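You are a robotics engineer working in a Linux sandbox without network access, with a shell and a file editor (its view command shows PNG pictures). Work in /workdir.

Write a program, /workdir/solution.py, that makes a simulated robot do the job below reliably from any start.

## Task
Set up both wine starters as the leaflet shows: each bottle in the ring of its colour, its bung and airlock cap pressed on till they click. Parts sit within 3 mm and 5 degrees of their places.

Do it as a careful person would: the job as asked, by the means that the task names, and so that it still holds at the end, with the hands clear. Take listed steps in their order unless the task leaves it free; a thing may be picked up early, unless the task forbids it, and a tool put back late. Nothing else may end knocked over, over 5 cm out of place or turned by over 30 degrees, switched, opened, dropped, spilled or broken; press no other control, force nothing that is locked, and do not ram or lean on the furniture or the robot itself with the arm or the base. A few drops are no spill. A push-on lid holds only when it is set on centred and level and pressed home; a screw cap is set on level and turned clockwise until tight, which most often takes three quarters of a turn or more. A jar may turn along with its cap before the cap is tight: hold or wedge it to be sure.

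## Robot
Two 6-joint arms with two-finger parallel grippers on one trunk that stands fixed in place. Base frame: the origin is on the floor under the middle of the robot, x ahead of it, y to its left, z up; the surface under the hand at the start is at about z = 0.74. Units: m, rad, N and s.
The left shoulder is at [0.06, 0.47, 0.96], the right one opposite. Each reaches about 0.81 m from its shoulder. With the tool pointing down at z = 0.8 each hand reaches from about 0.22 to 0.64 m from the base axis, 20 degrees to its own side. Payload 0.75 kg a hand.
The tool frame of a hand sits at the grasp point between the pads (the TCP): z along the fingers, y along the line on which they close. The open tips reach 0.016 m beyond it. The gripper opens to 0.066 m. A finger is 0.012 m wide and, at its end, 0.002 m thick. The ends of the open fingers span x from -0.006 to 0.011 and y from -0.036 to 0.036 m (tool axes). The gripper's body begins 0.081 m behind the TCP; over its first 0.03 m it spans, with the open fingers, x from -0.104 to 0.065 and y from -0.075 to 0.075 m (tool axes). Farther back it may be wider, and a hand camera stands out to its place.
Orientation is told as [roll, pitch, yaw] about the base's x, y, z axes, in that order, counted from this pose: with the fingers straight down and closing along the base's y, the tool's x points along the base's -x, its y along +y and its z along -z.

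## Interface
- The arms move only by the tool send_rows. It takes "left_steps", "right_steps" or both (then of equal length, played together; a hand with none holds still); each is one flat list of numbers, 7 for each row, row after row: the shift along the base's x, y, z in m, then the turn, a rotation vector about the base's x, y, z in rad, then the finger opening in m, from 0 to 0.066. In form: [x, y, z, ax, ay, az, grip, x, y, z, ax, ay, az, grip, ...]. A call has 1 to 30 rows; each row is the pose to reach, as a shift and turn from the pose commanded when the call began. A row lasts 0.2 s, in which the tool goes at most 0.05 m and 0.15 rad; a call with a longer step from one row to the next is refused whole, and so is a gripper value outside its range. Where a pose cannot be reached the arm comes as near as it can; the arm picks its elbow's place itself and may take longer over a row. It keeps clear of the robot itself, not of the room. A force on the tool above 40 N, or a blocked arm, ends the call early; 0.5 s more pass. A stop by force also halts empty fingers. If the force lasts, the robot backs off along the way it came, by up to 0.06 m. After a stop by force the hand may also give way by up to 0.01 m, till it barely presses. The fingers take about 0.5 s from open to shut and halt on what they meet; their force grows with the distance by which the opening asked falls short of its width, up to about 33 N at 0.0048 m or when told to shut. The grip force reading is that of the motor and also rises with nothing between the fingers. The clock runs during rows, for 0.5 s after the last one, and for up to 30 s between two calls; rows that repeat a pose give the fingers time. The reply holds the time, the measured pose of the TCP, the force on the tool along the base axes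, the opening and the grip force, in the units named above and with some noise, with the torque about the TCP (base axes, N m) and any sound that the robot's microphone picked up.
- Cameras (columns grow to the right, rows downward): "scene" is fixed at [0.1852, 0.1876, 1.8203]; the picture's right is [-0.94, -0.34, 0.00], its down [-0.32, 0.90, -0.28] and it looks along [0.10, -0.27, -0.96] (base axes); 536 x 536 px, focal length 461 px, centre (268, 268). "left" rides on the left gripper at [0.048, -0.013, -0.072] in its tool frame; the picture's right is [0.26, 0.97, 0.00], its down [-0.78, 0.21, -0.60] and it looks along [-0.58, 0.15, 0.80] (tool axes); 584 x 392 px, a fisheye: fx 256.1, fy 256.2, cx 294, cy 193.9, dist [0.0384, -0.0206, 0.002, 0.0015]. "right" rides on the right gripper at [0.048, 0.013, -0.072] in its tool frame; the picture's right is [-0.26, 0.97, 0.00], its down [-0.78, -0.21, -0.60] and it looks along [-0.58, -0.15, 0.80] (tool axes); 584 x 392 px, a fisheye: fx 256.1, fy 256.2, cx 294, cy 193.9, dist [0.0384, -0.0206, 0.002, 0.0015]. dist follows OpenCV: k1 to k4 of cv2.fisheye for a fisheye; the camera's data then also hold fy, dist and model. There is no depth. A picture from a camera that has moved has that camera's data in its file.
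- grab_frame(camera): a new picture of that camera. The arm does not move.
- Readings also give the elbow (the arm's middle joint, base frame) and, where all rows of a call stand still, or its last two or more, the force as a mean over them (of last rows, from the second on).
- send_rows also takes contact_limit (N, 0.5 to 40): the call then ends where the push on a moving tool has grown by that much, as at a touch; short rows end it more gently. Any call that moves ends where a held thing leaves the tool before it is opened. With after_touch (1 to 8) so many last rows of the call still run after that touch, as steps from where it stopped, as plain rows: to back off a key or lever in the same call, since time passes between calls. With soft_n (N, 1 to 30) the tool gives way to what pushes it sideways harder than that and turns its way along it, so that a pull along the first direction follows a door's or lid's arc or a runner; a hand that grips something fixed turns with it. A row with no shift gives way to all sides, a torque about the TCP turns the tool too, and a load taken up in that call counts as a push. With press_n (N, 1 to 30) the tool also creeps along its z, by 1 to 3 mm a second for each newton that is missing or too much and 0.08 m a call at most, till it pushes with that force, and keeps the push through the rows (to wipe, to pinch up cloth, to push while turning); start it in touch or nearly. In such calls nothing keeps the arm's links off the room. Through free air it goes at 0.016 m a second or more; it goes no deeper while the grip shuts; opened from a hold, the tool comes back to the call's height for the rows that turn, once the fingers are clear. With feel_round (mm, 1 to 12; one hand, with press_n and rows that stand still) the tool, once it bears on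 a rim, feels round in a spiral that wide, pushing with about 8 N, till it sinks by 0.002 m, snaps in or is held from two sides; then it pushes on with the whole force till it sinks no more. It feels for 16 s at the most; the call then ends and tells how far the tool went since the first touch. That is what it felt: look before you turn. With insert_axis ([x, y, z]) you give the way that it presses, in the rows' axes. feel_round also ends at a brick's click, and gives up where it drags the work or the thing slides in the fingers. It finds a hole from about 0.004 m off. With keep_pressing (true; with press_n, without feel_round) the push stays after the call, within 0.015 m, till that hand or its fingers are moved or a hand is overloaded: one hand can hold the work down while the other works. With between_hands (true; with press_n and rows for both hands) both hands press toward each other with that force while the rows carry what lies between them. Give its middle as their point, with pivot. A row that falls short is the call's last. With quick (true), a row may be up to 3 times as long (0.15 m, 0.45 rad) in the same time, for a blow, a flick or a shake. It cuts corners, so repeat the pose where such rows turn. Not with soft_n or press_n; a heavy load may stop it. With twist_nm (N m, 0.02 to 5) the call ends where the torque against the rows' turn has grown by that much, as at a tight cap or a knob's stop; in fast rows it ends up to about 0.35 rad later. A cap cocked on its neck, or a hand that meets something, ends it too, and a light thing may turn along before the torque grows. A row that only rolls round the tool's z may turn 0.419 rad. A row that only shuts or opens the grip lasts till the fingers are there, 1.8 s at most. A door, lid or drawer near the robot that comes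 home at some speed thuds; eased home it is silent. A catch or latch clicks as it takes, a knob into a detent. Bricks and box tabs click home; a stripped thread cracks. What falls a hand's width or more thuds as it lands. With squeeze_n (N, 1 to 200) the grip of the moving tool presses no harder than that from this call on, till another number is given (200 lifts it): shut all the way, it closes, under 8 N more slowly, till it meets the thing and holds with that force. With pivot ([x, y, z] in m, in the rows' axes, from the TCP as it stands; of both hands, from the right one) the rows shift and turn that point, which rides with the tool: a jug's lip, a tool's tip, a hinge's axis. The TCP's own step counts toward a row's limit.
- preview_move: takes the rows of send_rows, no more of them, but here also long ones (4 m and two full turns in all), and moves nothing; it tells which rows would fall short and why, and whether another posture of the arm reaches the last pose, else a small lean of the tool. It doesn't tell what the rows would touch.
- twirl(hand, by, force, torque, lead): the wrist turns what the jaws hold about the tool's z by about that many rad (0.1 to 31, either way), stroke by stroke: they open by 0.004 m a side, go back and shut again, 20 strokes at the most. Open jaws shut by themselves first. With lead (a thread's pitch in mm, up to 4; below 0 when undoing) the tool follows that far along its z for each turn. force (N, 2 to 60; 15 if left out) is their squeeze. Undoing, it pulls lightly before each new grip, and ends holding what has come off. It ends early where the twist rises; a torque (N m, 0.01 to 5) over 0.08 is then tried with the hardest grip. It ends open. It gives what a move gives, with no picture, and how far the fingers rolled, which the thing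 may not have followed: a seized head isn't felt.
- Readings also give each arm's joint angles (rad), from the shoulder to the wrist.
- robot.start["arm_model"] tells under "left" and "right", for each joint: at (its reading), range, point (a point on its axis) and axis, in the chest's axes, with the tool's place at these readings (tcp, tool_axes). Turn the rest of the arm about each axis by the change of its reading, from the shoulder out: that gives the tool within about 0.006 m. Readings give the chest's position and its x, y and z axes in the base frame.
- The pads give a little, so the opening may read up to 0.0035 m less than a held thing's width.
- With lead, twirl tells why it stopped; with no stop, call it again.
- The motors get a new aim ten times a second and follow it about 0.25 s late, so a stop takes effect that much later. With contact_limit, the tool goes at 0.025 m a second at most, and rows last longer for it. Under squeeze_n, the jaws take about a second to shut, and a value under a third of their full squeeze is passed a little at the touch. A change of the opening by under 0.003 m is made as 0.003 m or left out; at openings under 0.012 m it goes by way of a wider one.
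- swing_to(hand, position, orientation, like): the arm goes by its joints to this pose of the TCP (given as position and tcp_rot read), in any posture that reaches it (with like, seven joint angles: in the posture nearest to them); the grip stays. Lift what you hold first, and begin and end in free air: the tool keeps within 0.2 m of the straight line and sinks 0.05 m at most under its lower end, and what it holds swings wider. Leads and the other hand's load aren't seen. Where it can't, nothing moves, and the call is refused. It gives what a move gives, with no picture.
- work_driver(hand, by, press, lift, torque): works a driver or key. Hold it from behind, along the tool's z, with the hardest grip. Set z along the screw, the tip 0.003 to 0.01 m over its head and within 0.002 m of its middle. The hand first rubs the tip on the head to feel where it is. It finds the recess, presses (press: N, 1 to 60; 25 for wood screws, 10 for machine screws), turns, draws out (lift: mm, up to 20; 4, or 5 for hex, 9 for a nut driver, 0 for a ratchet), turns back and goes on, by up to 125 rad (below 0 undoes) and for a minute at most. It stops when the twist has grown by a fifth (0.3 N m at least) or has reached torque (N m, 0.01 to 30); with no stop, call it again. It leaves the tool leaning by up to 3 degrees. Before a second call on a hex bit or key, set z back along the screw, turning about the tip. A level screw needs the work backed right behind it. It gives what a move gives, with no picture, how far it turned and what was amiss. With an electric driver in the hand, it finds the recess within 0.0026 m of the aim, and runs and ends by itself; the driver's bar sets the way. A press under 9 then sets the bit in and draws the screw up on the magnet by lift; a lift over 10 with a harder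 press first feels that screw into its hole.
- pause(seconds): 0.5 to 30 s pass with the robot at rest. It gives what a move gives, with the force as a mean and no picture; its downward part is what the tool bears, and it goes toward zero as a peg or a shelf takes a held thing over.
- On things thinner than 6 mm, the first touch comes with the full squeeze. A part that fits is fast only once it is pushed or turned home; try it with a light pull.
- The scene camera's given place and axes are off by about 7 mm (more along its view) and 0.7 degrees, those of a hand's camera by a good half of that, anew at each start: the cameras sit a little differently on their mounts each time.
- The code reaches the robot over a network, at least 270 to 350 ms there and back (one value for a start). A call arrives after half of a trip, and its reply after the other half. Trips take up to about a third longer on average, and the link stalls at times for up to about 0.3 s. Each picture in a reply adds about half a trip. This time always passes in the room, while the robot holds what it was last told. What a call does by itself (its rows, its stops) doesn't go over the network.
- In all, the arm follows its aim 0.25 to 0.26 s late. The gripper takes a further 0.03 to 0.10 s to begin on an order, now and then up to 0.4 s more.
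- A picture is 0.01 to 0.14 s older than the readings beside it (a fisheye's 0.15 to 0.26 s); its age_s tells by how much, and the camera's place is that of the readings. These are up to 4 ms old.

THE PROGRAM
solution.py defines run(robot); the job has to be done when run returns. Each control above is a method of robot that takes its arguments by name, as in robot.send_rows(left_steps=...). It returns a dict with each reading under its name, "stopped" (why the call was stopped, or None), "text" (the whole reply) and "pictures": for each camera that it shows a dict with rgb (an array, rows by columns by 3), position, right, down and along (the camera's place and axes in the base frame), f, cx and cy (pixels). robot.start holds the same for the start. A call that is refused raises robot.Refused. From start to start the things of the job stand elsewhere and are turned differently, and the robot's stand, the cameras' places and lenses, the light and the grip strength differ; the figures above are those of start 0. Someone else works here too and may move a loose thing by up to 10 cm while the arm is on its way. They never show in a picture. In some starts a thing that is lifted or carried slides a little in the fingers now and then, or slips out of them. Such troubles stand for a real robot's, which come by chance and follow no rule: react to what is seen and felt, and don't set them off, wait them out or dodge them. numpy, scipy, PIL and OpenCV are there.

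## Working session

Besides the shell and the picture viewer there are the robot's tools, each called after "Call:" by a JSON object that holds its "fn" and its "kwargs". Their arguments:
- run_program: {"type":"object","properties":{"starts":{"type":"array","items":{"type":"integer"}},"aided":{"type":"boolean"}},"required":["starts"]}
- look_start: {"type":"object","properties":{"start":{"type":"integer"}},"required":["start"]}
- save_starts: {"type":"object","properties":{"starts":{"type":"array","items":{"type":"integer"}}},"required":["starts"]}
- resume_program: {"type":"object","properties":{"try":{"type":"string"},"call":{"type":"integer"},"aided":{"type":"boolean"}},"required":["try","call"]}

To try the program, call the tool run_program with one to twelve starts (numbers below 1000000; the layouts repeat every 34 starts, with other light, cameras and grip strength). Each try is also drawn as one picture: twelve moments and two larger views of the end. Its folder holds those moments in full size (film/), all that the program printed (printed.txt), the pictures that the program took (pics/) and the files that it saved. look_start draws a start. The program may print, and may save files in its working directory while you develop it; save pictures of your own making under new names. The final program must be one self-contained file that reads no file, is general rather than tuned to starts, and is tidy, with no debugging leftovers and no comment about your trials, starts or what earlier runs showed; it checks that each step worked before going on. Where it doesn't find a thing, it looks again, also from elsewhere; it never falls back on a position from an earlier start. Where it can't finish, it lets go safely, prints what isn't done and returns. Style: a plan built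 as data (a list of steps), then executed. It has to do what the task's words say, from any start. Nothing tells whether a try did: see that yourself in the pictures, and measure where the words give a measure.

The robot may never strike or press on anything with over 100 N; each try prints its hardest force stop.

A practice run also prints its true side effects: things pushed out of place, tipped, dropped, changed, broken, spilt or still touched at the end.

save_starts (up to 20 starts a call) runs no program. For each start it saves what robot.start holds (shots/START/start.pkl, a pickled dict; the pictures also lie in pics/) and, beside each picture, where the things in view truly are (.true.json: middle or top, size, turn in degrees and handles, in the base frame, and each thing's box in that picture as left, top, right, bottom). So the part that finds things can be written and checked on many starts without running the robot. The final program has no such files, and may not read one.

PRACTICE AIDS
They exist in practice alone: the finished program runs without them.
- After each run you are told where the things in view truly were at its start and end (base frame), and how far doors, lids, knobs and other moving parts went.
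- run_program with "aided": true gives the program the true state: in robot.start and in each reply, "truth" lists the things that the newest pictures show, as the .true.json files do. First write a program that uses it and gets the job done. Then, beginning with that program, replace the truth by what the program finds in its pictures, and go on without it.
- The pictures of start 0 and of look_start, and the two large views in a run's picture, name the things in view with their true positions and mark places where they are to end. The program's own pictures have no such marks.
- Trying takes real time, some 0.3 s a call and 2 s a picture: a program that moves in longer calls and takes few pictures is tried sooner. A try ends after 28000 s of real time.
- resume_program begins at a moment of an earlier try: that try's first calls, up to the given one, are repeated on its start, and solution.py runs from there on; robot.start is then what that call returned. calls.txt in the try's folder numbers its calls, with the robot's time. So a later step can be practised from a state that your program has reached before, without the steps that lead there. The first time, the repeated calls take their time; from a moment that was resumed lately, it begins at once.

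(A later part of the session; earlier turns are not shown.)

View /workdir/v/m.png

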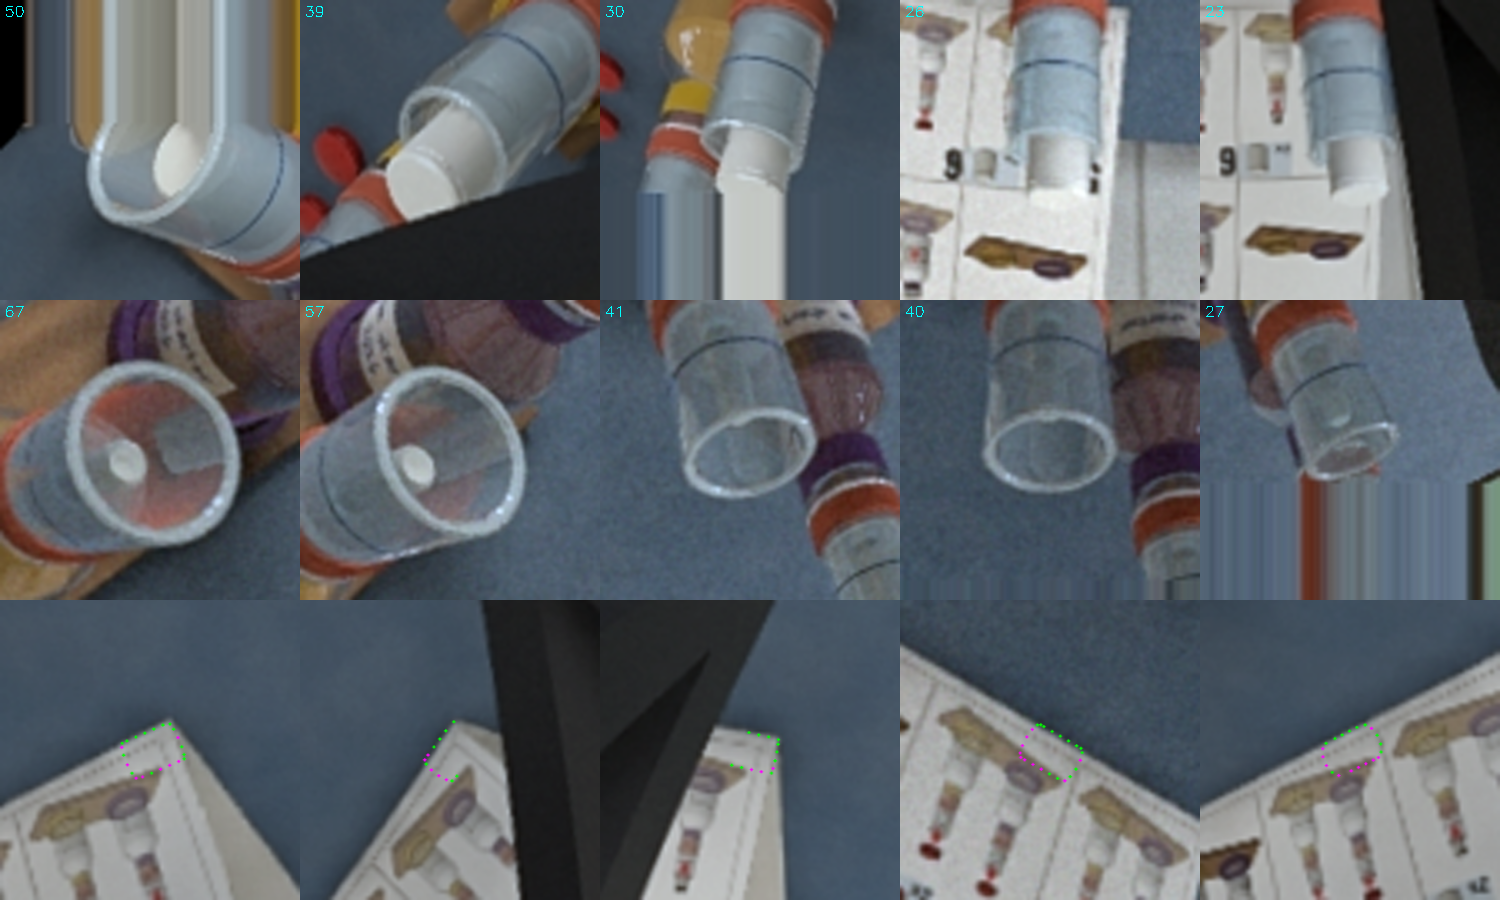

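```bash
cd /workdir; wc -l src/*.py; cat build.sh; cat src/00_head.py src/10_shapes.py src/20_arm.py
```

```text
  115 src/00_head.py
  169 src/10_shapes.py
  248 src/20_arm.py
  178 src/30_sight.py
  271 src/40_survey.py
  152 src/45_world.py
  199 src/50_space.py
  409 src/60_skills.py
   51 src/70_plan.py
 1792 total
#!/bin/sh
cd /workdir
if [ "$1" = final ]; then cat src/*.py > solution.py; else cat src/*.py dev/rec.py > solution.py; fi
python3 -c "import ast;ast.parse(open('/workdir/solution.py').read())" && wc -l solution.py
"""Set up two wine starters: bottle, bung, airlock, bell and cap in each ring of the board.

The hand cameras survey the table and calibrate the arms. Each part is then found by fitting its
outline, gripped, aligned over its seat while the other hand watches, put in and checked.
Lengths are in metres and angles in radians; poses are in the base frame unless said otherwise.
"""
import itertools
from collections import Counter
from dataclasses import dataclass, field, replace

import cv2
import numpy as np
from scipy import ndimage
from scipy.optimize import least_squares
from scipy.spatial.distance import cdist
from scipy.spatial.transform import Rotation

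MM = 0.001
DEG = np.pi / 180
UP = np.array([0.0, 0.0, 1.0])
TABLE, BOARD_TOP = 0.74, 0.754


class Trouble(Exception):
    """A step went wrong in a way that calls for a new look and another try."""


class Overload(Trouble):
    """The robot ended a move because of the force that it read."""


# ---------------------------------------------------------------- geometry

def norm(v):
    return np.linalg.norm(v, axis=-1)


def unit(v):
    v = np.asarray(v, float)
    return v / (norm(v)[..., None] + 1e-12)


def turn(rotvec):
    return Rotation.from_rotvec(rotvec).as_matrix()


def rotvec(matrix):
    return Rotation.from_matrix(matrix).as_rotvec()


def about_z(angle):
    c, s = np.cos(angle), np.sin(angle)
    return np.array([[c, -s, 0], [s, c, 0], [0, 0, 1]])


def about_y(angle):
    c, s = np.cos(angle), np.sin(angle)
    return np.array([[c, 0, s], [0, 1, 0], [-s, 0, c]])


def angle_between(a, b):
    return np.arctan2(norm(np.cross(a, b)), np.dot(a, b))


def turn_onto(a, b):
    """The smallest rotation that takes direction a to direction b."""
    side = np.cross(a, b)
    if norm(side) < 1e-9:
        side = np.cross(a, [0.6, 0.8, 0.1])
    return turn(unit(side) * angle_between(a, b))


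def bearing(v):
    return np.arctan2(v[1], v[0])


def level(v):
    """The horizontal part of a vector."""
    return v * np.array([1.0, 1.0, 0.0])


def grid(*axes):
    """All combinations of the values, one per row."""
    return np.stack(np.meshgrid(*axes, indexing="ij"), -1).reshape(-1, len(axes))


@dataclass(frozen=True, eq=False)
class Pose:
    """A position and a rotation; the @ operator chains poses or carries points."""
    p: np.ndarray
    R: np.ndarray = field(default_factory=lambda: np.eye(3))

    def __matmul__(self, other):
        if isinstance(other, Pose):
            return Pose(self.p + self.R @ other.p, self.R @ other.R)
        return np.asarray(other) @ self.R.T + self.p

    @property
    def axis(self):
        return self.R[:, 2]

    def inverse(self):
        return Pose(-self.R.T @ self.p, self.R.T)

    def shifted(self, shift):
        return Pose(self.p + shift, self.R)

    def turned(self, rotation, pivot):
        return Pose(pivot + rotation @ (self.p - pivot), rotation @ self.R)

    def nudged(self, change):
        """Shifted by the first three numbers and turned by the last three, in its own axes."""
        return self @ Pose(np.asarray(change[:3]), turn(change[3:]))


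# ---------------------------------------------------------------- shapes

@dataclass(frozen=True)
class Drum:
    """A cylinder round a thing's axis, in millimetres. Its form says which edges show: the
    outline of a solid, the near side of a sleeve, both circles of a face, and none of glass."""
    bottom: float
    top: float
    radius: float
    colour: str = ""
    form: str = "solid"
    bore: float = 0.0


def bottle_shape(wine, band):
    return (Drum(5, 95, 30.1, wine), Drum(130, 147, 19.1, band, "sleeve"),
            Drum(156.5, 156.5, 19.9, "white", "face", 14.7), Drum(0, 105, 34, form="glass"),
            Drum(105, 120, 28, form="glass"), Drum(120, 156, 20.5, form="glass"))


SHAPES = {
    "purple ring": (Drum(0, 18, 43.4, "purple", bore=36),),
    "yellow ring": (Drum(0, 18, 43.4, "yellow", bore=36),),
    "plum bottle": bottle_shape("plum", "purple"),
    "apple bottle": bottle_shape("apple", "yellow"),
    "bung": (Drum(0, 2, 12.2, "red"), Drum(2, 16, 13.6, "red"), Drum(16, 29, 18.8, "red"),
             Drum(29, 29, 5, "dark", "face")),
    "airlock": (Drum(0, 23, 3.8, "pale"), Drum(23, 78, 17.2, "pale"), Drum(46.8, 48.3, 17.3, "dark", "sleeve"),
                Drum(77, 77, 18.1, "white", "face", 14.9), Drum(27, 61, 5, "dark", "sleeve")),
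    "bell": (Drum(0.8, 29.1, 11, "pale"),),
    "cap": (Drum(0, 12, 21.5, "red"),),
}


@dataclass(eq=False)
class Thing:
    """A round thing; its pose is that of the middle of its foot, with z along its axis."""
    name: str
    pose: Pose

    @property
    def drums(self):
        return SHAPES[self.name]

    @property
    def height(self):
        return max(drum.top for drum in self.drums) * MM

    @property
    def radius(self):
        return max(drum.radius for drum in self.drums) * MM

    @property
    def middle(self):
        return self.pose @ [0, 0, self.height / 2]

    @property
    def surface(self):
        """Points on its surface, in its own frame."""
        return MM * np.array([(drum.radius * np.cos(angle), drum.radius * np.sin(angle), height)
                              for drum in self.drums if drum.form in ("solid", "glass")
                              for height in np.linspace(drum.bottom, drum.top, int((drum.top - drum.bottom) / 30) + 2)
                              for angle in np.arange(0, 360, 40) * DEG])

    def distance(self, points):
        """How far points are from its surface."""
        local = self.pose.inverse() @ points / MM
        radius, height = norm(local[..., :2]), local[..., 2]
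        gaps = [(radius - drum.radius, np.maximum(drum.bottom - height, height - drum.top))
                for drum in self.drums]
        return MM * np.min([np.where((a > 0) & (b > 0), np.hypot(a, b), np.maximum(a, b))
                            for a, b in gaps], axis=0)

    def pierced(self, points, eye, behind=False):
        """Whether it stands between points and the eye or, if that is asked too, behind them."""
        start = self.pose.inverse() @ points / MM
        way = self.pose.inverse() @ eye / MM - start + 1e-9
        closest = -(start * way)[:, :2].sum(1) / (way * way)[:, :2].sum(1)
        hit = np.zeros(len(points), bool)
        for drum in self.drums:
            if drum.form != "face" and not (drum.form == "glass" and behind):
                ends = (np.array([[drum.bottom], [drum.top]]) - start[:, 2]) / way[:, 2]
                first, last = np.maximum(ends.min(0), -9 if behind else 0), np.minimum(ends.max(0), 1)
                at = np.array([np.clip(closest, first, last), first, last])
                radii = norm(start[:, :2] + at[..., None] * way[:, :2])
                hit |= (first < last) & (radii[0] < drum.radius) & (radii[1:].max(0) > drum.bore)
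        return hit

    def lines(self, view):
        """Its edges in a view as (colour, points, directions along them, directions outward)."""
        eye = self.pose.inverse() @ view.pose.p / MM
        spacing = max(norm(view.pose.p - self.middle) / MM * 3 / view.focal[0], 1.0)
        for drum in self.drums:
            for points, along, outward in drum_edges(drum, eye, spacing):
                points, keep = self.pose @ (points * MM), slice(None)
                along, outward = along @ self.pose.R.T, outward @ self.pose.R.T
                if drum.form == "solid":
                    keep = ~self.pierced(points + 0.04 * MM * outward, view.pose.p, behind=True)
                yield drum.colour, points[keep], along[keep], outward[keep]


def drum_edges(drum, eye, spacing):
    """The circles and flanks of a drum that may show from the eye, in the drum's own frame."""
    if drum.form == "glass" or (drum.form == "face" and eye[2] < drum.top + 0.15 * norm(eye[:2])):
        return
    ends = [(drum.top, 1)] + [(drum.bottom, -1)] * (drum.form != "face")
    for (height, end), (radius, side) in itertools.product(ends, [(drum.radius, 1), (drum.bore, -1)]):
        if radius:
            angles = np.linspace(0, 2 * np.pi, int(max(2 * np.pi * radius / spacing, 12)), False)
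            out = np.column_stack([np.cos(angles), np.sin(angles), 0 * angles])
            if drum.form == "sleeve":
                out = out[out @ eye > radius + 0.15 * norm(eye[:2])]
            outward = side * out * (drum.form != "sleeve") + end * UP * (drum.form != "face")
            yield radius * out + height * UP, np.cross(UP, out), outward
    heights = np.arange(drum.bottom + spacing / 2, drum.top - spacing / 4, spacing)
    if len(heights) > 1 and norm(eye[:2]) > 1.05 * drum.radius:
        for side in (-1, 1):
            out = about_z(bearing(eye) + side * np.arccos(drum.radius / norm(eye[:2])))[:, 0]
            ones = np.ones((len(heights), 1))
            yield drum.radius * out + heights[:, None] * UP, ones * UP, ones * out


@dataclass(eq=False)
class Block:
    """A convex obstacle, given by the planes of its faces (outward normal, distance)."""
    pose: Pose
    faces: np.ndarray

    def distance(self, points):
        return ((self.pose.inverse() @ points) @ self.faces[:, :3].T - self.faces[:, 3]).max(-1)

    def pierced(self, points, eye):
        start = (self.pose.inverse() @ points) @ self.faces[:, :3].T - self.faces[:, 3]
        rate = (self.pose.inverse() @ eye) @ self.faces[:, :3].T - self.faces[:, 3] - start + 1e-12
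        crossing = -start / rate
        return np.where(rate < 0, crossing, 0).max(1).clip(0) < np.where(rate > 0, crossing, 1).min(1).clip(None, 1)


def box_faces(length, width, height):
    return np.column_stack([np.vstack([np.eye(3), -np.eye(3)]),
                            [length / 2, width / 2, height, length / 2, width / 2, 0]])


def finger_blocks(tool, gap):
    """The two fingers of a hand as wedges, a little larger than they are."""
    return [Block(tool, np.array([[0, 0, 1, 17.5 * MM], [0, 0, -1, 0.11], [0, -side, 0, -gap / 2 + 0.7 * MM],
                                  [0, side, 0.45, gap / 2 + 11 * MM], [1, 0, 0.27, 13.5 * MM],
                                  [-1, 0, 0.38, 9 * MM]]))
            for side in (-1, 1)]


@dataclass(eq=False)
class Fingers:
    """The edges of a hand's fingers that its own camera sees against the background."""
    pose: Pose
    # From, to and outward in the tool frame, with y counted from the pad; millimetres.
    EDGES = (((9.0, 3.5, 13.2), (14.14, 14.17, -12), (2, 1, 1), 12),
             ((5.55, 0.03, 16), (0.4, 0.01, 16), (0, -1, 1), 6),
             ((-2.19, 0.24, 13.54), (-15.96, 4.03, -25), (-2, -1, 0), 14))

    def lines(self, view):
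        for (start, end, outward, count), side in itertools.product(self.EDGES, (-1, 1)):
            mirror = np.array([1, side, 1])
            points = (np.linspace(start, end, count) * MM + [0, view.gap / 2, 0]) * mirror
            along, outward = (np.tile(self.pose.R @ (v * mirror), (count, 1))
                              for v in (unit(np.subtract(end, start)), unit(outward)))
            yield "dark", self.pose @ points, along, outward


# ---------------------------------------------------------------- arms

FINGERS_DOWN = np.diag([-1.0, 1.0, -1.0])
UPPER_ARM, ELBOW_BEND, FOREARM, HAND = np.hypot(0.3, 0.06), np.arctan2(0.06, 0.3), 0.3, 0.1997
JOINT_SIGNS = {"left": np.array([-1, 1, 1, -1, 1, -1]), "right": np.ones(6)}
# The joints are kept clear of their ends and of the stretched elbow and wrist.
JOINTS_LOW = np.array([-2.6, -1.6, 0.56, -2.8, 0.3, -2.85])
JOINTS_HIGH = np.array([2.6, 1.15, 2.85, 2.8, 2.12, 2.85])
FRICTION = np.array([4.3, 3.7, 5.2, 2.0, 1.6, 2.0]) * 1e-3  # the lag of a joint behind its aim
LOAD_FRICTION = np.array([0, 1.5, 0.5, 0, 0, 0]) * 1e-3  # further lag per N m
SOFTNESS = np.array([4.3, 4.3, 3.6, 13.0, 13.0, 40.0]) * 1e-3  # rad per N m
LINK_WEIGHTS = (5.0, 4.5, 2.0, 0.7)  # N at the elbow, the wrist, the pads and the hand's back
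# What the readings miss: the offsets of the six joints, then the flex of three links in rad per N m.
ERRORS_USUAL = np.array([0, 0, 0, 0, 0, 0, 1.2e-3, 2e-3, 3e-3])
ERRORS_SPREAD = np.array([1.7 * DEG] * 6 + [1e-3, 1.5e-3, 3e-3])
OPEN = 0.066
PAD = np.array([3, 0, 10]) * MM  # the point between the pads where parts are held


def tool_axes(yaw, pitch):
    """Fingers down, swung forward by the pitch and then turned by the yaw."""
    return about_z(yaw) @ about_y(-pitch) @ FINGERS_DOWN


class Arm:
    """One arm with its hand camera. Joint angles are as the motors read them, poses are true."""

    def __init__(self, robot, side):
        self.robot, self.side = robot, side
        start = robot.start
        self.shoulder = np.round(start["chest position"], 3) + start["arm_model"][side]["point"][1]
        self.errors = ERRORS_USUAL
        self.bias = np.zeros(6)
        self.opening, self.payload = OPEN, 0.0
        self.held = None  # the part in the hand, with its pose in the tool frame
        self.balance = np.ones(3, np.float32)  # the gains that take out the camera's colour cast
        self.read(start)
        self.aim = self.q + self.droop(self.q)
        self.mount = self.chain(self.q)[0].inverse() @ camera_pose(start["pictures"][side])

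    def chain(self, q):
        """The tool pose, the joint axes and a point on each axis, for exact joint angles."""
        waist = about_z(q[0])
        elbow = self.shoulder + UPPER_ARM * waist @ about_y(q[1] + ELBOW_BEND)[:, 2]
        forearm = waist @ about_y(q[1] + q[2])
        wrist = elbow + FOREARM * forearm[:, 2]
        rolled = forearm @ about_z(q[3])
        hand = rolled @ about_y(q[4]) @ about_z(q[5])
        axes = np.array([UP, waist[:, 1], waist[:, 1], forearm[:, 2], rolled[:, 1], hand[:, 2]])
        points = np.array([self.shoulder, self.shoulder, elbow, wrist, wrist, wrist])
        return Pose(wrist + HAND * hand[:, 2], hand), axes, points

    def jacobian(self, q, point=None):
        tool, axes, points = self.chain(q)
        return np.hstack([np.cross(axes, (tool.p if point is None else point) - points), axes]).T

    def gravity(self, q, payload=0.0):
        """The torque of the arm's and a payload's weight on each joint."""
        tool, axes, points = self.chain(q)
        places = np.array([points[2], points[3], tool @ PAD, tool @ [-0.1, 0, -0.1]])
        weights = np.tile(np.add(LINK_WEIGHTS, [0, 0, payload, 0]), (6, 1))
        weights[2:, 0] = 0
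        arms = weights @ places - weights.sum(1)[:, None] * points
        return arms[:, 0] * axes[:, 1] - arms[:, 1] * axes[:, 0]

    def droop(self, q):
        """What has to be added to a joint's aim for it to stand at q."""
        return self.bias - SOFTNESS * self.gravity(q, self.payload)

    def lag(self, q):
        return FRICTION + LOAD_FRICTION * np.abs(self.gravity(q, self.payload))

    def deviation(self, q, errors=None):
        """By how much the true joint angles differ from their readings."""
        errors = self.errors if errors is None else errors
        return errors[:6] + self.gravity(q) * [0, errors[6], errors[7], errors[8], errors[8], 0]

    def pose(self, q=None, errors=None):
        q = self.q if q is None else q
        return self.chain(q + self.deviation(q, errors))[0]

    def solve(self, pose, margin=0.0):
        """The joint readings for a tool pose, or None where the arm cannot take it well."""
        wrist = pose.p - HAND * pose.axis - self.shoulder
        cosine = (wrist @ wrist - UPPER_ARM ** 2 - FOREARM ** 2) / (2 * UPPER_ARM * FOREARM)
        if abs(cosine) > 1:
            return None
        bend, waist = np.arccos(cosine), bearing(wrist)
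        lean = np.arctan2(np.hypot(wrist[0], wrist[1]), wrist[2]) - ELBOW_BEND
        lean -= np.arctan2(FOREARM * np.sin(bend), UPPER_ARM + FOREARM * cosine)
        rest = (about_z(waist) @ about_y(lean + bend + ELBOW_BEND)).T @ pose.R
        q = np.array([waist, lean, bend + ELBOW_BEND, bearing(rest[:, 2]),
                      np.arccos(np.clip(rest[2, 2], -1, 1)), np.arctan2(rest[2, 1], -rest[2, 0])])
        q -= self.deviation(q)
        return q if np.all((q > JOINTS_LOW + margin) & (q < JOINTS_HIGH - margin)) else None

    def heading(self, point):
        return bearing(point - self.shoulder)

    def read(self, reply):
        """Take in a reply. The coarse joint readings are refined by the finer pose reading."""
        q = np.delete(reply[self.side + "_joint angles"], 2) * JOINT_SIGNS[self.side]
        tool = self.chain(q)[0]
        axes = Rotation.from_euler("xyz", reply[self.side + "_tcp_rot"]).as_matrix() @ FINGERS_DOWN
        miss = np.r_[reply[self.side + "_position"] - tool.p, rotvec(axes @ tool.R.T)]
        self.q = q + self.joint_step(q, miss, [0.1 * MM] * 3 + [1.5e-3] * 3, 0.55e-3)
        self.gap = reply[self.side + "_finger_gap"]
        self.force = np.array(reply[self.side + "_force"])

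    def joint_step(self, q, miss, miss_spread, joint_spread, point=None):
        """The joint motion that best makes up for a miss in position and rotation."""
        jacobian = self.jacobian(q, point)
        weighted = jacobian.T / np.square(miss_spread)
        stiffness = np.eye(6) / np.square(joint_spread)
        return np.linalg.solve(weighted @ jacobian + stiffness, weighted @ miss)

    def rows(self, aims):
        start = self.chain(self.aim)[0]
        poses = [self.chain(aim)[0] for aim in aims]
        return [float(value) for pose in poses
                for value in (*(pose.p - start.p), *rotvec(pose.R @ start.R.T), self.opening)]

    def send(self, aims, **options):
        """Play joint aims, one per row."""
        for first in range(0, len(aims), 30):
            batch = aims[first:first + 30]
            reply = self.robot.send_rows(**{self.side + "_steps": self.rows(batch)}, **options)
            self.robot.take_in(reply)
            self.aim = batch[-1]
            if reply["stopped"] or any("out of reach" in key for key in reply):
                self.aim = self.q
                self.swing(self.q)
                kind = Overload if "force" in str(reply["stopped"]) else Trouble
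                raise kind(f"the {self.side} arm was {reply['stopped'] or 'out of reach'}")

    def follow(self, path, speed=1.0):
        """Run through closely spaced joint positions. Friction alone can set off the force stop
        of a stretched arm, so after one such stop the rest is tried more slowly."""
        try:
            self.sweep(path, speed)
        except Overload:
            self.sweep(path[norm(np.array(path) - self.q).argmin():], speed / 2)

    def sweep(self, path, speed):
        """Play a path smoothly, with the aims ahead of friction and droop."""
        path = np.array([self.q, *path])
        poses = [self.chain(q)[0] for q in path]
        lengths = [max(norm(b.p - a.p) / 0.03, norm(rotvec(b.R @ a.R.T)) / 0.09, step / 0.12, 1e-6)
                   for a, b, step in zip(poses, poses[1:], np.abs(np.diff(path, axis=0)).max(1))]
        marks = np.r_[0, np.cumsum(lengths)] / speed
        count = int(marks[-1] + 3)
        pace = np.minimum(np.minimum(np.arange(count), np.arange(count)[::-1]) + 0.6, 2.6)
        stops = np.cumsum(pace) / pace.sum() * marks[-1]
        aims, way, last = [], np.zeros(6), self.q
        for q in np.array([np.interp(stops, marks, joint) for joint in path.T]).T:
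            moving = np.abs(q - last) > 1e-3
            way, last = np.where(moving, np.sign(q - last), way), np.where(moving, q, last)
            aims.append(q + self.droop(q) + way * self.lag(q))
        self.send(aims + aims[-1:])
        self.bias = self.bias + 0.3 * np.clip(path[-1] - self.q, -0.015, 0.015) * np.abs(way)

    def line(self, start, goal):
        """Joint positions along a straight move of the tool, or None if it cannot be made."""
        twist = rotvec(goal.R @ start.R.T)
        count = int(max(norm(goal.p - start.p) / 0.015, norm(twist) / 0.08) + 1)
        path = [self.solve(Pose(start.p + share * (goal.p - start.p), turn(share * twist) @ start.R))
                for share in np.arange(1, count + 1) / count]
        if any(q is None for q in path) or (count > 1 and np.abs(np.diff(path, axis=0)).max() > 0.6):
            return None
        return path

    def glide(self, goal, speed=0.4):
        path = self.line(self.pose(), goal)
        if path is None:
            raise Trouble(f"the {self.side} arm cannot make a move")
        self.follow(path, speed)

    def miss(self, goal, point):
        """The shift of a point of the tool, and the turn, that are left to reach a pose."""
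        pose = self.pose()
        return np.r_[goal @ point - pose @ point, rotvec(goal.R @ pose.R.T)]

    def step(self, goal, point):
        """Make one small move toward a pose and learn from how it came out."""
        spread = [0.15 * MM, 0.15 * MM, 0.4 * MM] + [5e-3] * 3
        change = self.joint_step(self.q, self.miss(goal, point), spread, 4e-3, self.pose() @ point)
        before, wanted = self.q, self.q + change
        lead = np.sign(change) * (np.abs(change) > 0.6e-3) * self.lag(wanted)
        self.ramp(wanted + self.droop(wanted) + lead)
        stuck = (self.q - before) * change < 0.3 * change ** 2
        self.bias = self.bias + 0.35 * (wanted - self.q) + 0.15 * stuck * lead

    def settle(self, goal, point, tolerance, tries=8):
        """Edge a point of the tool to its goal; in height, thrice the tolerance will do."""
        for _ in range(tries):
            miss = self.miss(goal, point)
            if norm(miss[:3] * [1, 1, 1 / 3]) < tolerance and norm(miss[3:]) < 1.6 * DEG:
                break
            self.step(goal, point)

    def ramp(self, aim):
        count = int(np.abs(aim - self.aim).max() / 0.03) + 1
        self.send([*np.linspace(self.aim, aim, count + 1)[1:], aim])

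    def bear(self, payload):
        """Stay in place with another load; a negative one is a push downward."""
        self.payload = payload
        self.ramp(self.q + self.droop(self.q))

    def grip(self, opening, squeeze=200):
        self.opening = opening
        self.send([self.aim] * 3, squeeze_n=squeeze)

    def swing(self, q):
        """Go by the joints to an absolute position, which also renews the commanded pose."""
        aim = q + self.droop(q)
        pose = self.chain(aim)[0]
        self.robot.take_in(self.robot.swing_to(
            hand=self.side, position=pose.p.tolist(),
            orientation=Rotation.from_matrix(pose.R @ FINGERS_DOWN).as_euler("xyz").tolist(),
            like=np.insert(aim * JOINT_SIGNS[self.side], 2, 0).tolist()))
        self.aim = aim


class Robot:
    """The robot's controls together with its two arms, which are kept up to date."""

    def __init__(self, controls):
        self.controls, self.clicks = controls, 0
        self.arms = [Arm(self, side) for side in ("left", "right")]

    def __getattr__(self, name):
        return getattr(self.controls, name)

    def take_in(self, reply):
        self.clicks += any(sound in str(reply.get("heard")) for sound in ("click", "snap"))
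        for arm in self.arms:
            arm.read(reply)

    def other(self, arm):
        return self.arms[arm is self.arms[0]]

    def look(self, *arms):
        """Let the arms come to rest, then take a picture with each."""
        self.take_in(self.pause(seconds=0.5))
        return [View(self.grab_frame(camera=arm.side)["pictures"][arm.side], arm) for arm in arms]
```

```bash
cd /workdir; cat src/30_sight.py
```

```text
# ---------------------------------------------------------------- pictures

TABLE_COLOUR = np.array([0.27, 0.33, 0.39], np.float32)
# The mix of red, green and blue that is higher on a thing than beside it; any change for pale ones.
CHANNELS = {"red": (1.2, -1.3, 0), "purple": (1.2, -2.9, 1.5), "yellow": (0.1, 1.1, -1.2), "pale": (0, 0, 0),
            "white": (0.2, 0.2, 0.6), "dark": (-0.6, -0.3, -0.1), "plum": (1.3, -1.9, -0.1), "apple": (0.6, 0.6, -1.2)}
CLEAR_EDGE = 0.06  # contrast from which an edge counts in full


def camera_pose(picture):
    axes = np.column_stack([picture["right"], picture["down"], picture["along"]])
    return Pose(np.array(picture["position"], float), Rotation.from_matrix(axes).as_matrix())


class View:
    """A picture from a hand camera, with the camera's pose and the fingers that hide part of it."""

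    def __init__(self, picture, arm):
        self.arm, self.q, self.gap = arm, arm.q.copy(), arm.gap
        self.focal = np.array([picture["f"], picture["fy"]])
        self.centre = np.array([picture["cx"], picture["cy"]])
        self.lens = np.r_[picture["dist"][::-1], 1]
        self.rgb = cv2.GaussianBlur(np.asarray(picture["rgb"], np.float32) / 255, (0, 0), 0.7)
        self.hands = [(each, each.q.copy(), each.gap) for each in arm.robot.arms]
        self.place()

    def place(self):
        """Reckon the pose from the arm's present calibration."""
        self.pose = self.arm.pose(self.q) @ self.arm.mount
        self.fingers = [block for arm, q, gap in self.hands for block in finger_blocks(arm.pose(q), gap)]

    def project(self, points):
        local = (points - self.pose.p) @ self.pose.R
        aside = np.hypot(local[..., 0], local[..., 1]) + 1e-12
        angle = np.minimum(np.arctan2(aside, local[..., 2]), 1.3)
        scale = angle * np.polyval(self.lens, angle ** 2) / aside
        return self.centre + self.focal * local[..., :2] * scale[..., None]

    def rays(self, pixels):
        offset = (pixels - self.centre) / self.focal
        angle = bent = norm(offset)
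        for _ in range(6):
            angle = bent / np.polyval(self.lens, angle ** 2)
        return np.column_stack([unit(offset) * np.sin(angle)[:, None], np.cos(angle)]) @ self.pose.R.T

    def covers(self, pixels, border=4):
        rows = pixels[..., 1]
        return (norm(pixels - self.centre) < 278 - border) & (rows > border) & (rows < len(self.rgb) - border)

    def sees(self, points, others=()):
        seen = self.covers(self.project(points))
        for other in (*self.fingers, *others):
            seen[seen] = ~other.pierced(points[seen], self.pose.p)
        return seen

    def colours(self, pixels):
        return sample(self.rgb, pixels) * self.arm.balance


def sample(image, pixels):
    """Values of an image at a two-dimensional array of pixel positions."""
    return cv2.remap(image, pixels.astype(np.float32), None, cv2.INTER_LINEAR, borderMode=cv2.BORDER_REPLICATE)


class Outline:
    """The points of a thing's edges that a view should show, and what the picture has there."""

    def __init__(self, thing, view, others=()):
        lines = list(thing.lines(view))
        self.points, along, outward = (np.vstack([line[i] for line in lines]) for i in (1, 2, 3))
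        self.mix = np.repeat([CHANNELS[line[0]] for line in lines], [len(line[1]) for line in lines], 0)
        sight = unit(self.points - view.pose.p)
        others = [other for other in others if other is not thing and in_line(other, thing, view)]
        seen = view.sees(self.points - 0.5 * MM * sight, others) & (norm(np.cross(along, sight)) > 0.15)
        self.points, self.mix, self.thing, self.view = self.points[seen], self.mix[seen], thing, view
        self.pixels = view.project(self.points)
        self.slopes = np.stack([view.project(self.points + step) - self.pixels for step in 1e-5 * np.eye(3)], -1) / 1e-5
        self.normals = unit(np.einsum("nij,nj->ni", self.slopes, along[seen]))[:, ::-1] * [1, -1]
        self.normals *= np.sign(np.einsum("ni,nij,nj->n", self.normals, self.slopes, outward[seen]))[:, None]

    def __len__(self):
        return len(self.points)

    def contrast(self, pixels, width):
        """How strongly the colour falls off outward at pixels (trials by points)."""
        step = self.view.colours(pixels - width * self.normals) - self.view.colours(pixels + width * self.normals)
        return np.where(self.mix.any(1), (step * self.mix).sum(-1), norm(step) * 0.6)

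    def edges(self, reach):
        """The way in pixels from each point to the best edge within reach, and that edge's weight."""
        steps = np.arange(-reach - 0.5, reach + 0.6, 0.5)
        contrast = self.contrast(self.pixels + steps[:, None, None] * self.normals, 1.0)
        before, here, after = contrast[:-2], contrast[1:-1], contrast[2:]
        merit = here * (here >= before) * (here > after) * np.exp(-0.5 * (steps[1:-1, None] / reach) ** 2)
        best = merit.argmax(0), np.arange(len(self))
        before, here, after = before[best], here[best], after[best]
        ways = steps[1:-1][best[0]] + 0.25 * (before - after) / np.minimum(before - 2 * here + after, -1e-6)
        weights = np.clip(1.5 * here / CLEAR_EDGE - 0.5, 0, 1) * (merit[best] > 0)
        return np.where(weights > 0, ways, 0), weights

    def gradient(self):
        """How far each point moves along its normal for each of the six numbers of a motion."""
        shift = np.einsum("ni,nij->nj", self.normals, self.slopes)
        return np.hstack([shift, np.cross(self.points, shift)])


def outlines(things, views, others):
    every = (Outline(thing, view, others) for thing, view in itertools.product(things, views))
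    return [outline for outline in every if len(outline) > 5]


def in_line(other, thing, view):
    """Whether another thing is near enough to the line of sight to hide something of a thing."""
    way = thing.middle - view.pose.p
    nearest = view.pose.p + np.clip((other.middle - view.pose.p) @ way / (way @ way), 0, 1) * way
    return norm(nearest - other.middle) < sum(each.height / 2 + each.radius for each in (other, thing))


# ---------------------------------------------------------------- fitting outlines to pictures

def freedom(shifts, turns=(0, 0, 0), pivot=(0, 0, 0), axes=np.eye(3)):
    """Possible motions as columns of likely size: shifts along the axes and turns about them.
    A motion is a shift and a small turn, which takes a point p to p + shift + turn x p."""
    columns = [np.r_[size * axis, 0, 0, 0] for size, axis in zip(shifts, axes.T) if size]
    columns += [size * np.r_[np.cross(pivot, axis), axis] for size, axis in zip(turns, axes.T) if size]
    return np.array(columns).T


def move(bodies, motion):
    for body in bodies:
        body.pose = Pose(body.pose.p + motion[:3] + np.cross(motion[3:], body.pose.p), turn(motion[3:]) @ body.pose.R)


def search(things, motions, views, others=()):
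    """The motion that brings things near their places in the pictures, by ever finer random trials."""
    random, best = np.random.default_rng(0), np.zeros((1, motions.shape[1]))
    shown = outlines(things, views, others)
    for size, width, count in ((1.3, 3.0, 700), (0.55, 2.5, 300), (0.25, 2.0, 200), (0.12, 1.5, 150)):
        steps = size * random.uniform(0.3, 1.7, (count, 1)) * random.standard_normal((count, best.shape[1]))
        trials = np.vstack([best, best[np.arange(count) % len(best)] + steps])
        shifts, turns = np.split((trials @ motions.T)[:, None], 2, axis=2)
        score = -0.5 * (trials ** 2).sum(1)
        for outline in shown:
            pixels = outline.view.project(outline.points + shifts + np.cross(turns, outline.points))
            score += np.tanh(outline.contrast(pixels, width) / (2.5 * CLEAR_EDGE)).sum(1)
        best = trials[np.argsort(-score)[:8]]
    return motions @ best[0]


def fit(free, views, others=(), reaches=(4, 3, 2, 1.5, 1.5)):
    """Move groups of things or views, each within its freedom, till the outlines lie on edges."""
    things = dict.fromkeys(body for group, _ in free for body in group if body not in views)
    counts = np.cumsum([motions.shape[1] for _, motions in free])
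    state = np.zeros(counts[-1])
    for reach in reaches:
        stiffness, pull = np.eye(len(state)), -state
        for outline in outlines(things, views, others):
            ways, weights = outline.edges(reach)
            weights = weights / (1 + (2.5 * ways / reach) ** 2) / 0.8 ** 2
            slopes = outline.gradient() @ np.hstack(
                [motions * ((outline.thing in group) - (outline.view in group)) for group, motions in free])
            # Blur lets a whole outline grow or shrink a little, which says nothing of its place.
            weighted = slopes.T * weights
            weighted -= np.outer(weighted.sum(1), weights) / (weights.sum() + 1 / 0.35 ** 2)
            stiffness, pull = stiffness + weighted @ slopes, pull + weighted @ ways
        step = np.linalg.solve(stiffness, pull)
        state += step
        for (group, motions), share in zip(free, np.split(step, counts)):
            move(group, motions @ share)


def support(thing, views, others=()):
    """The share of a thing's outline that lies on edges; little where little of it is in view."""
    found = [outline.edges(1.5) for outline in outlines([thing], views, others)]
    count = sum(len(ways) for ways, _ in found)
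    return sum(weights @ (np.abs(ways) < 1.1) for ways, weights in found) / max(count, 24)
```

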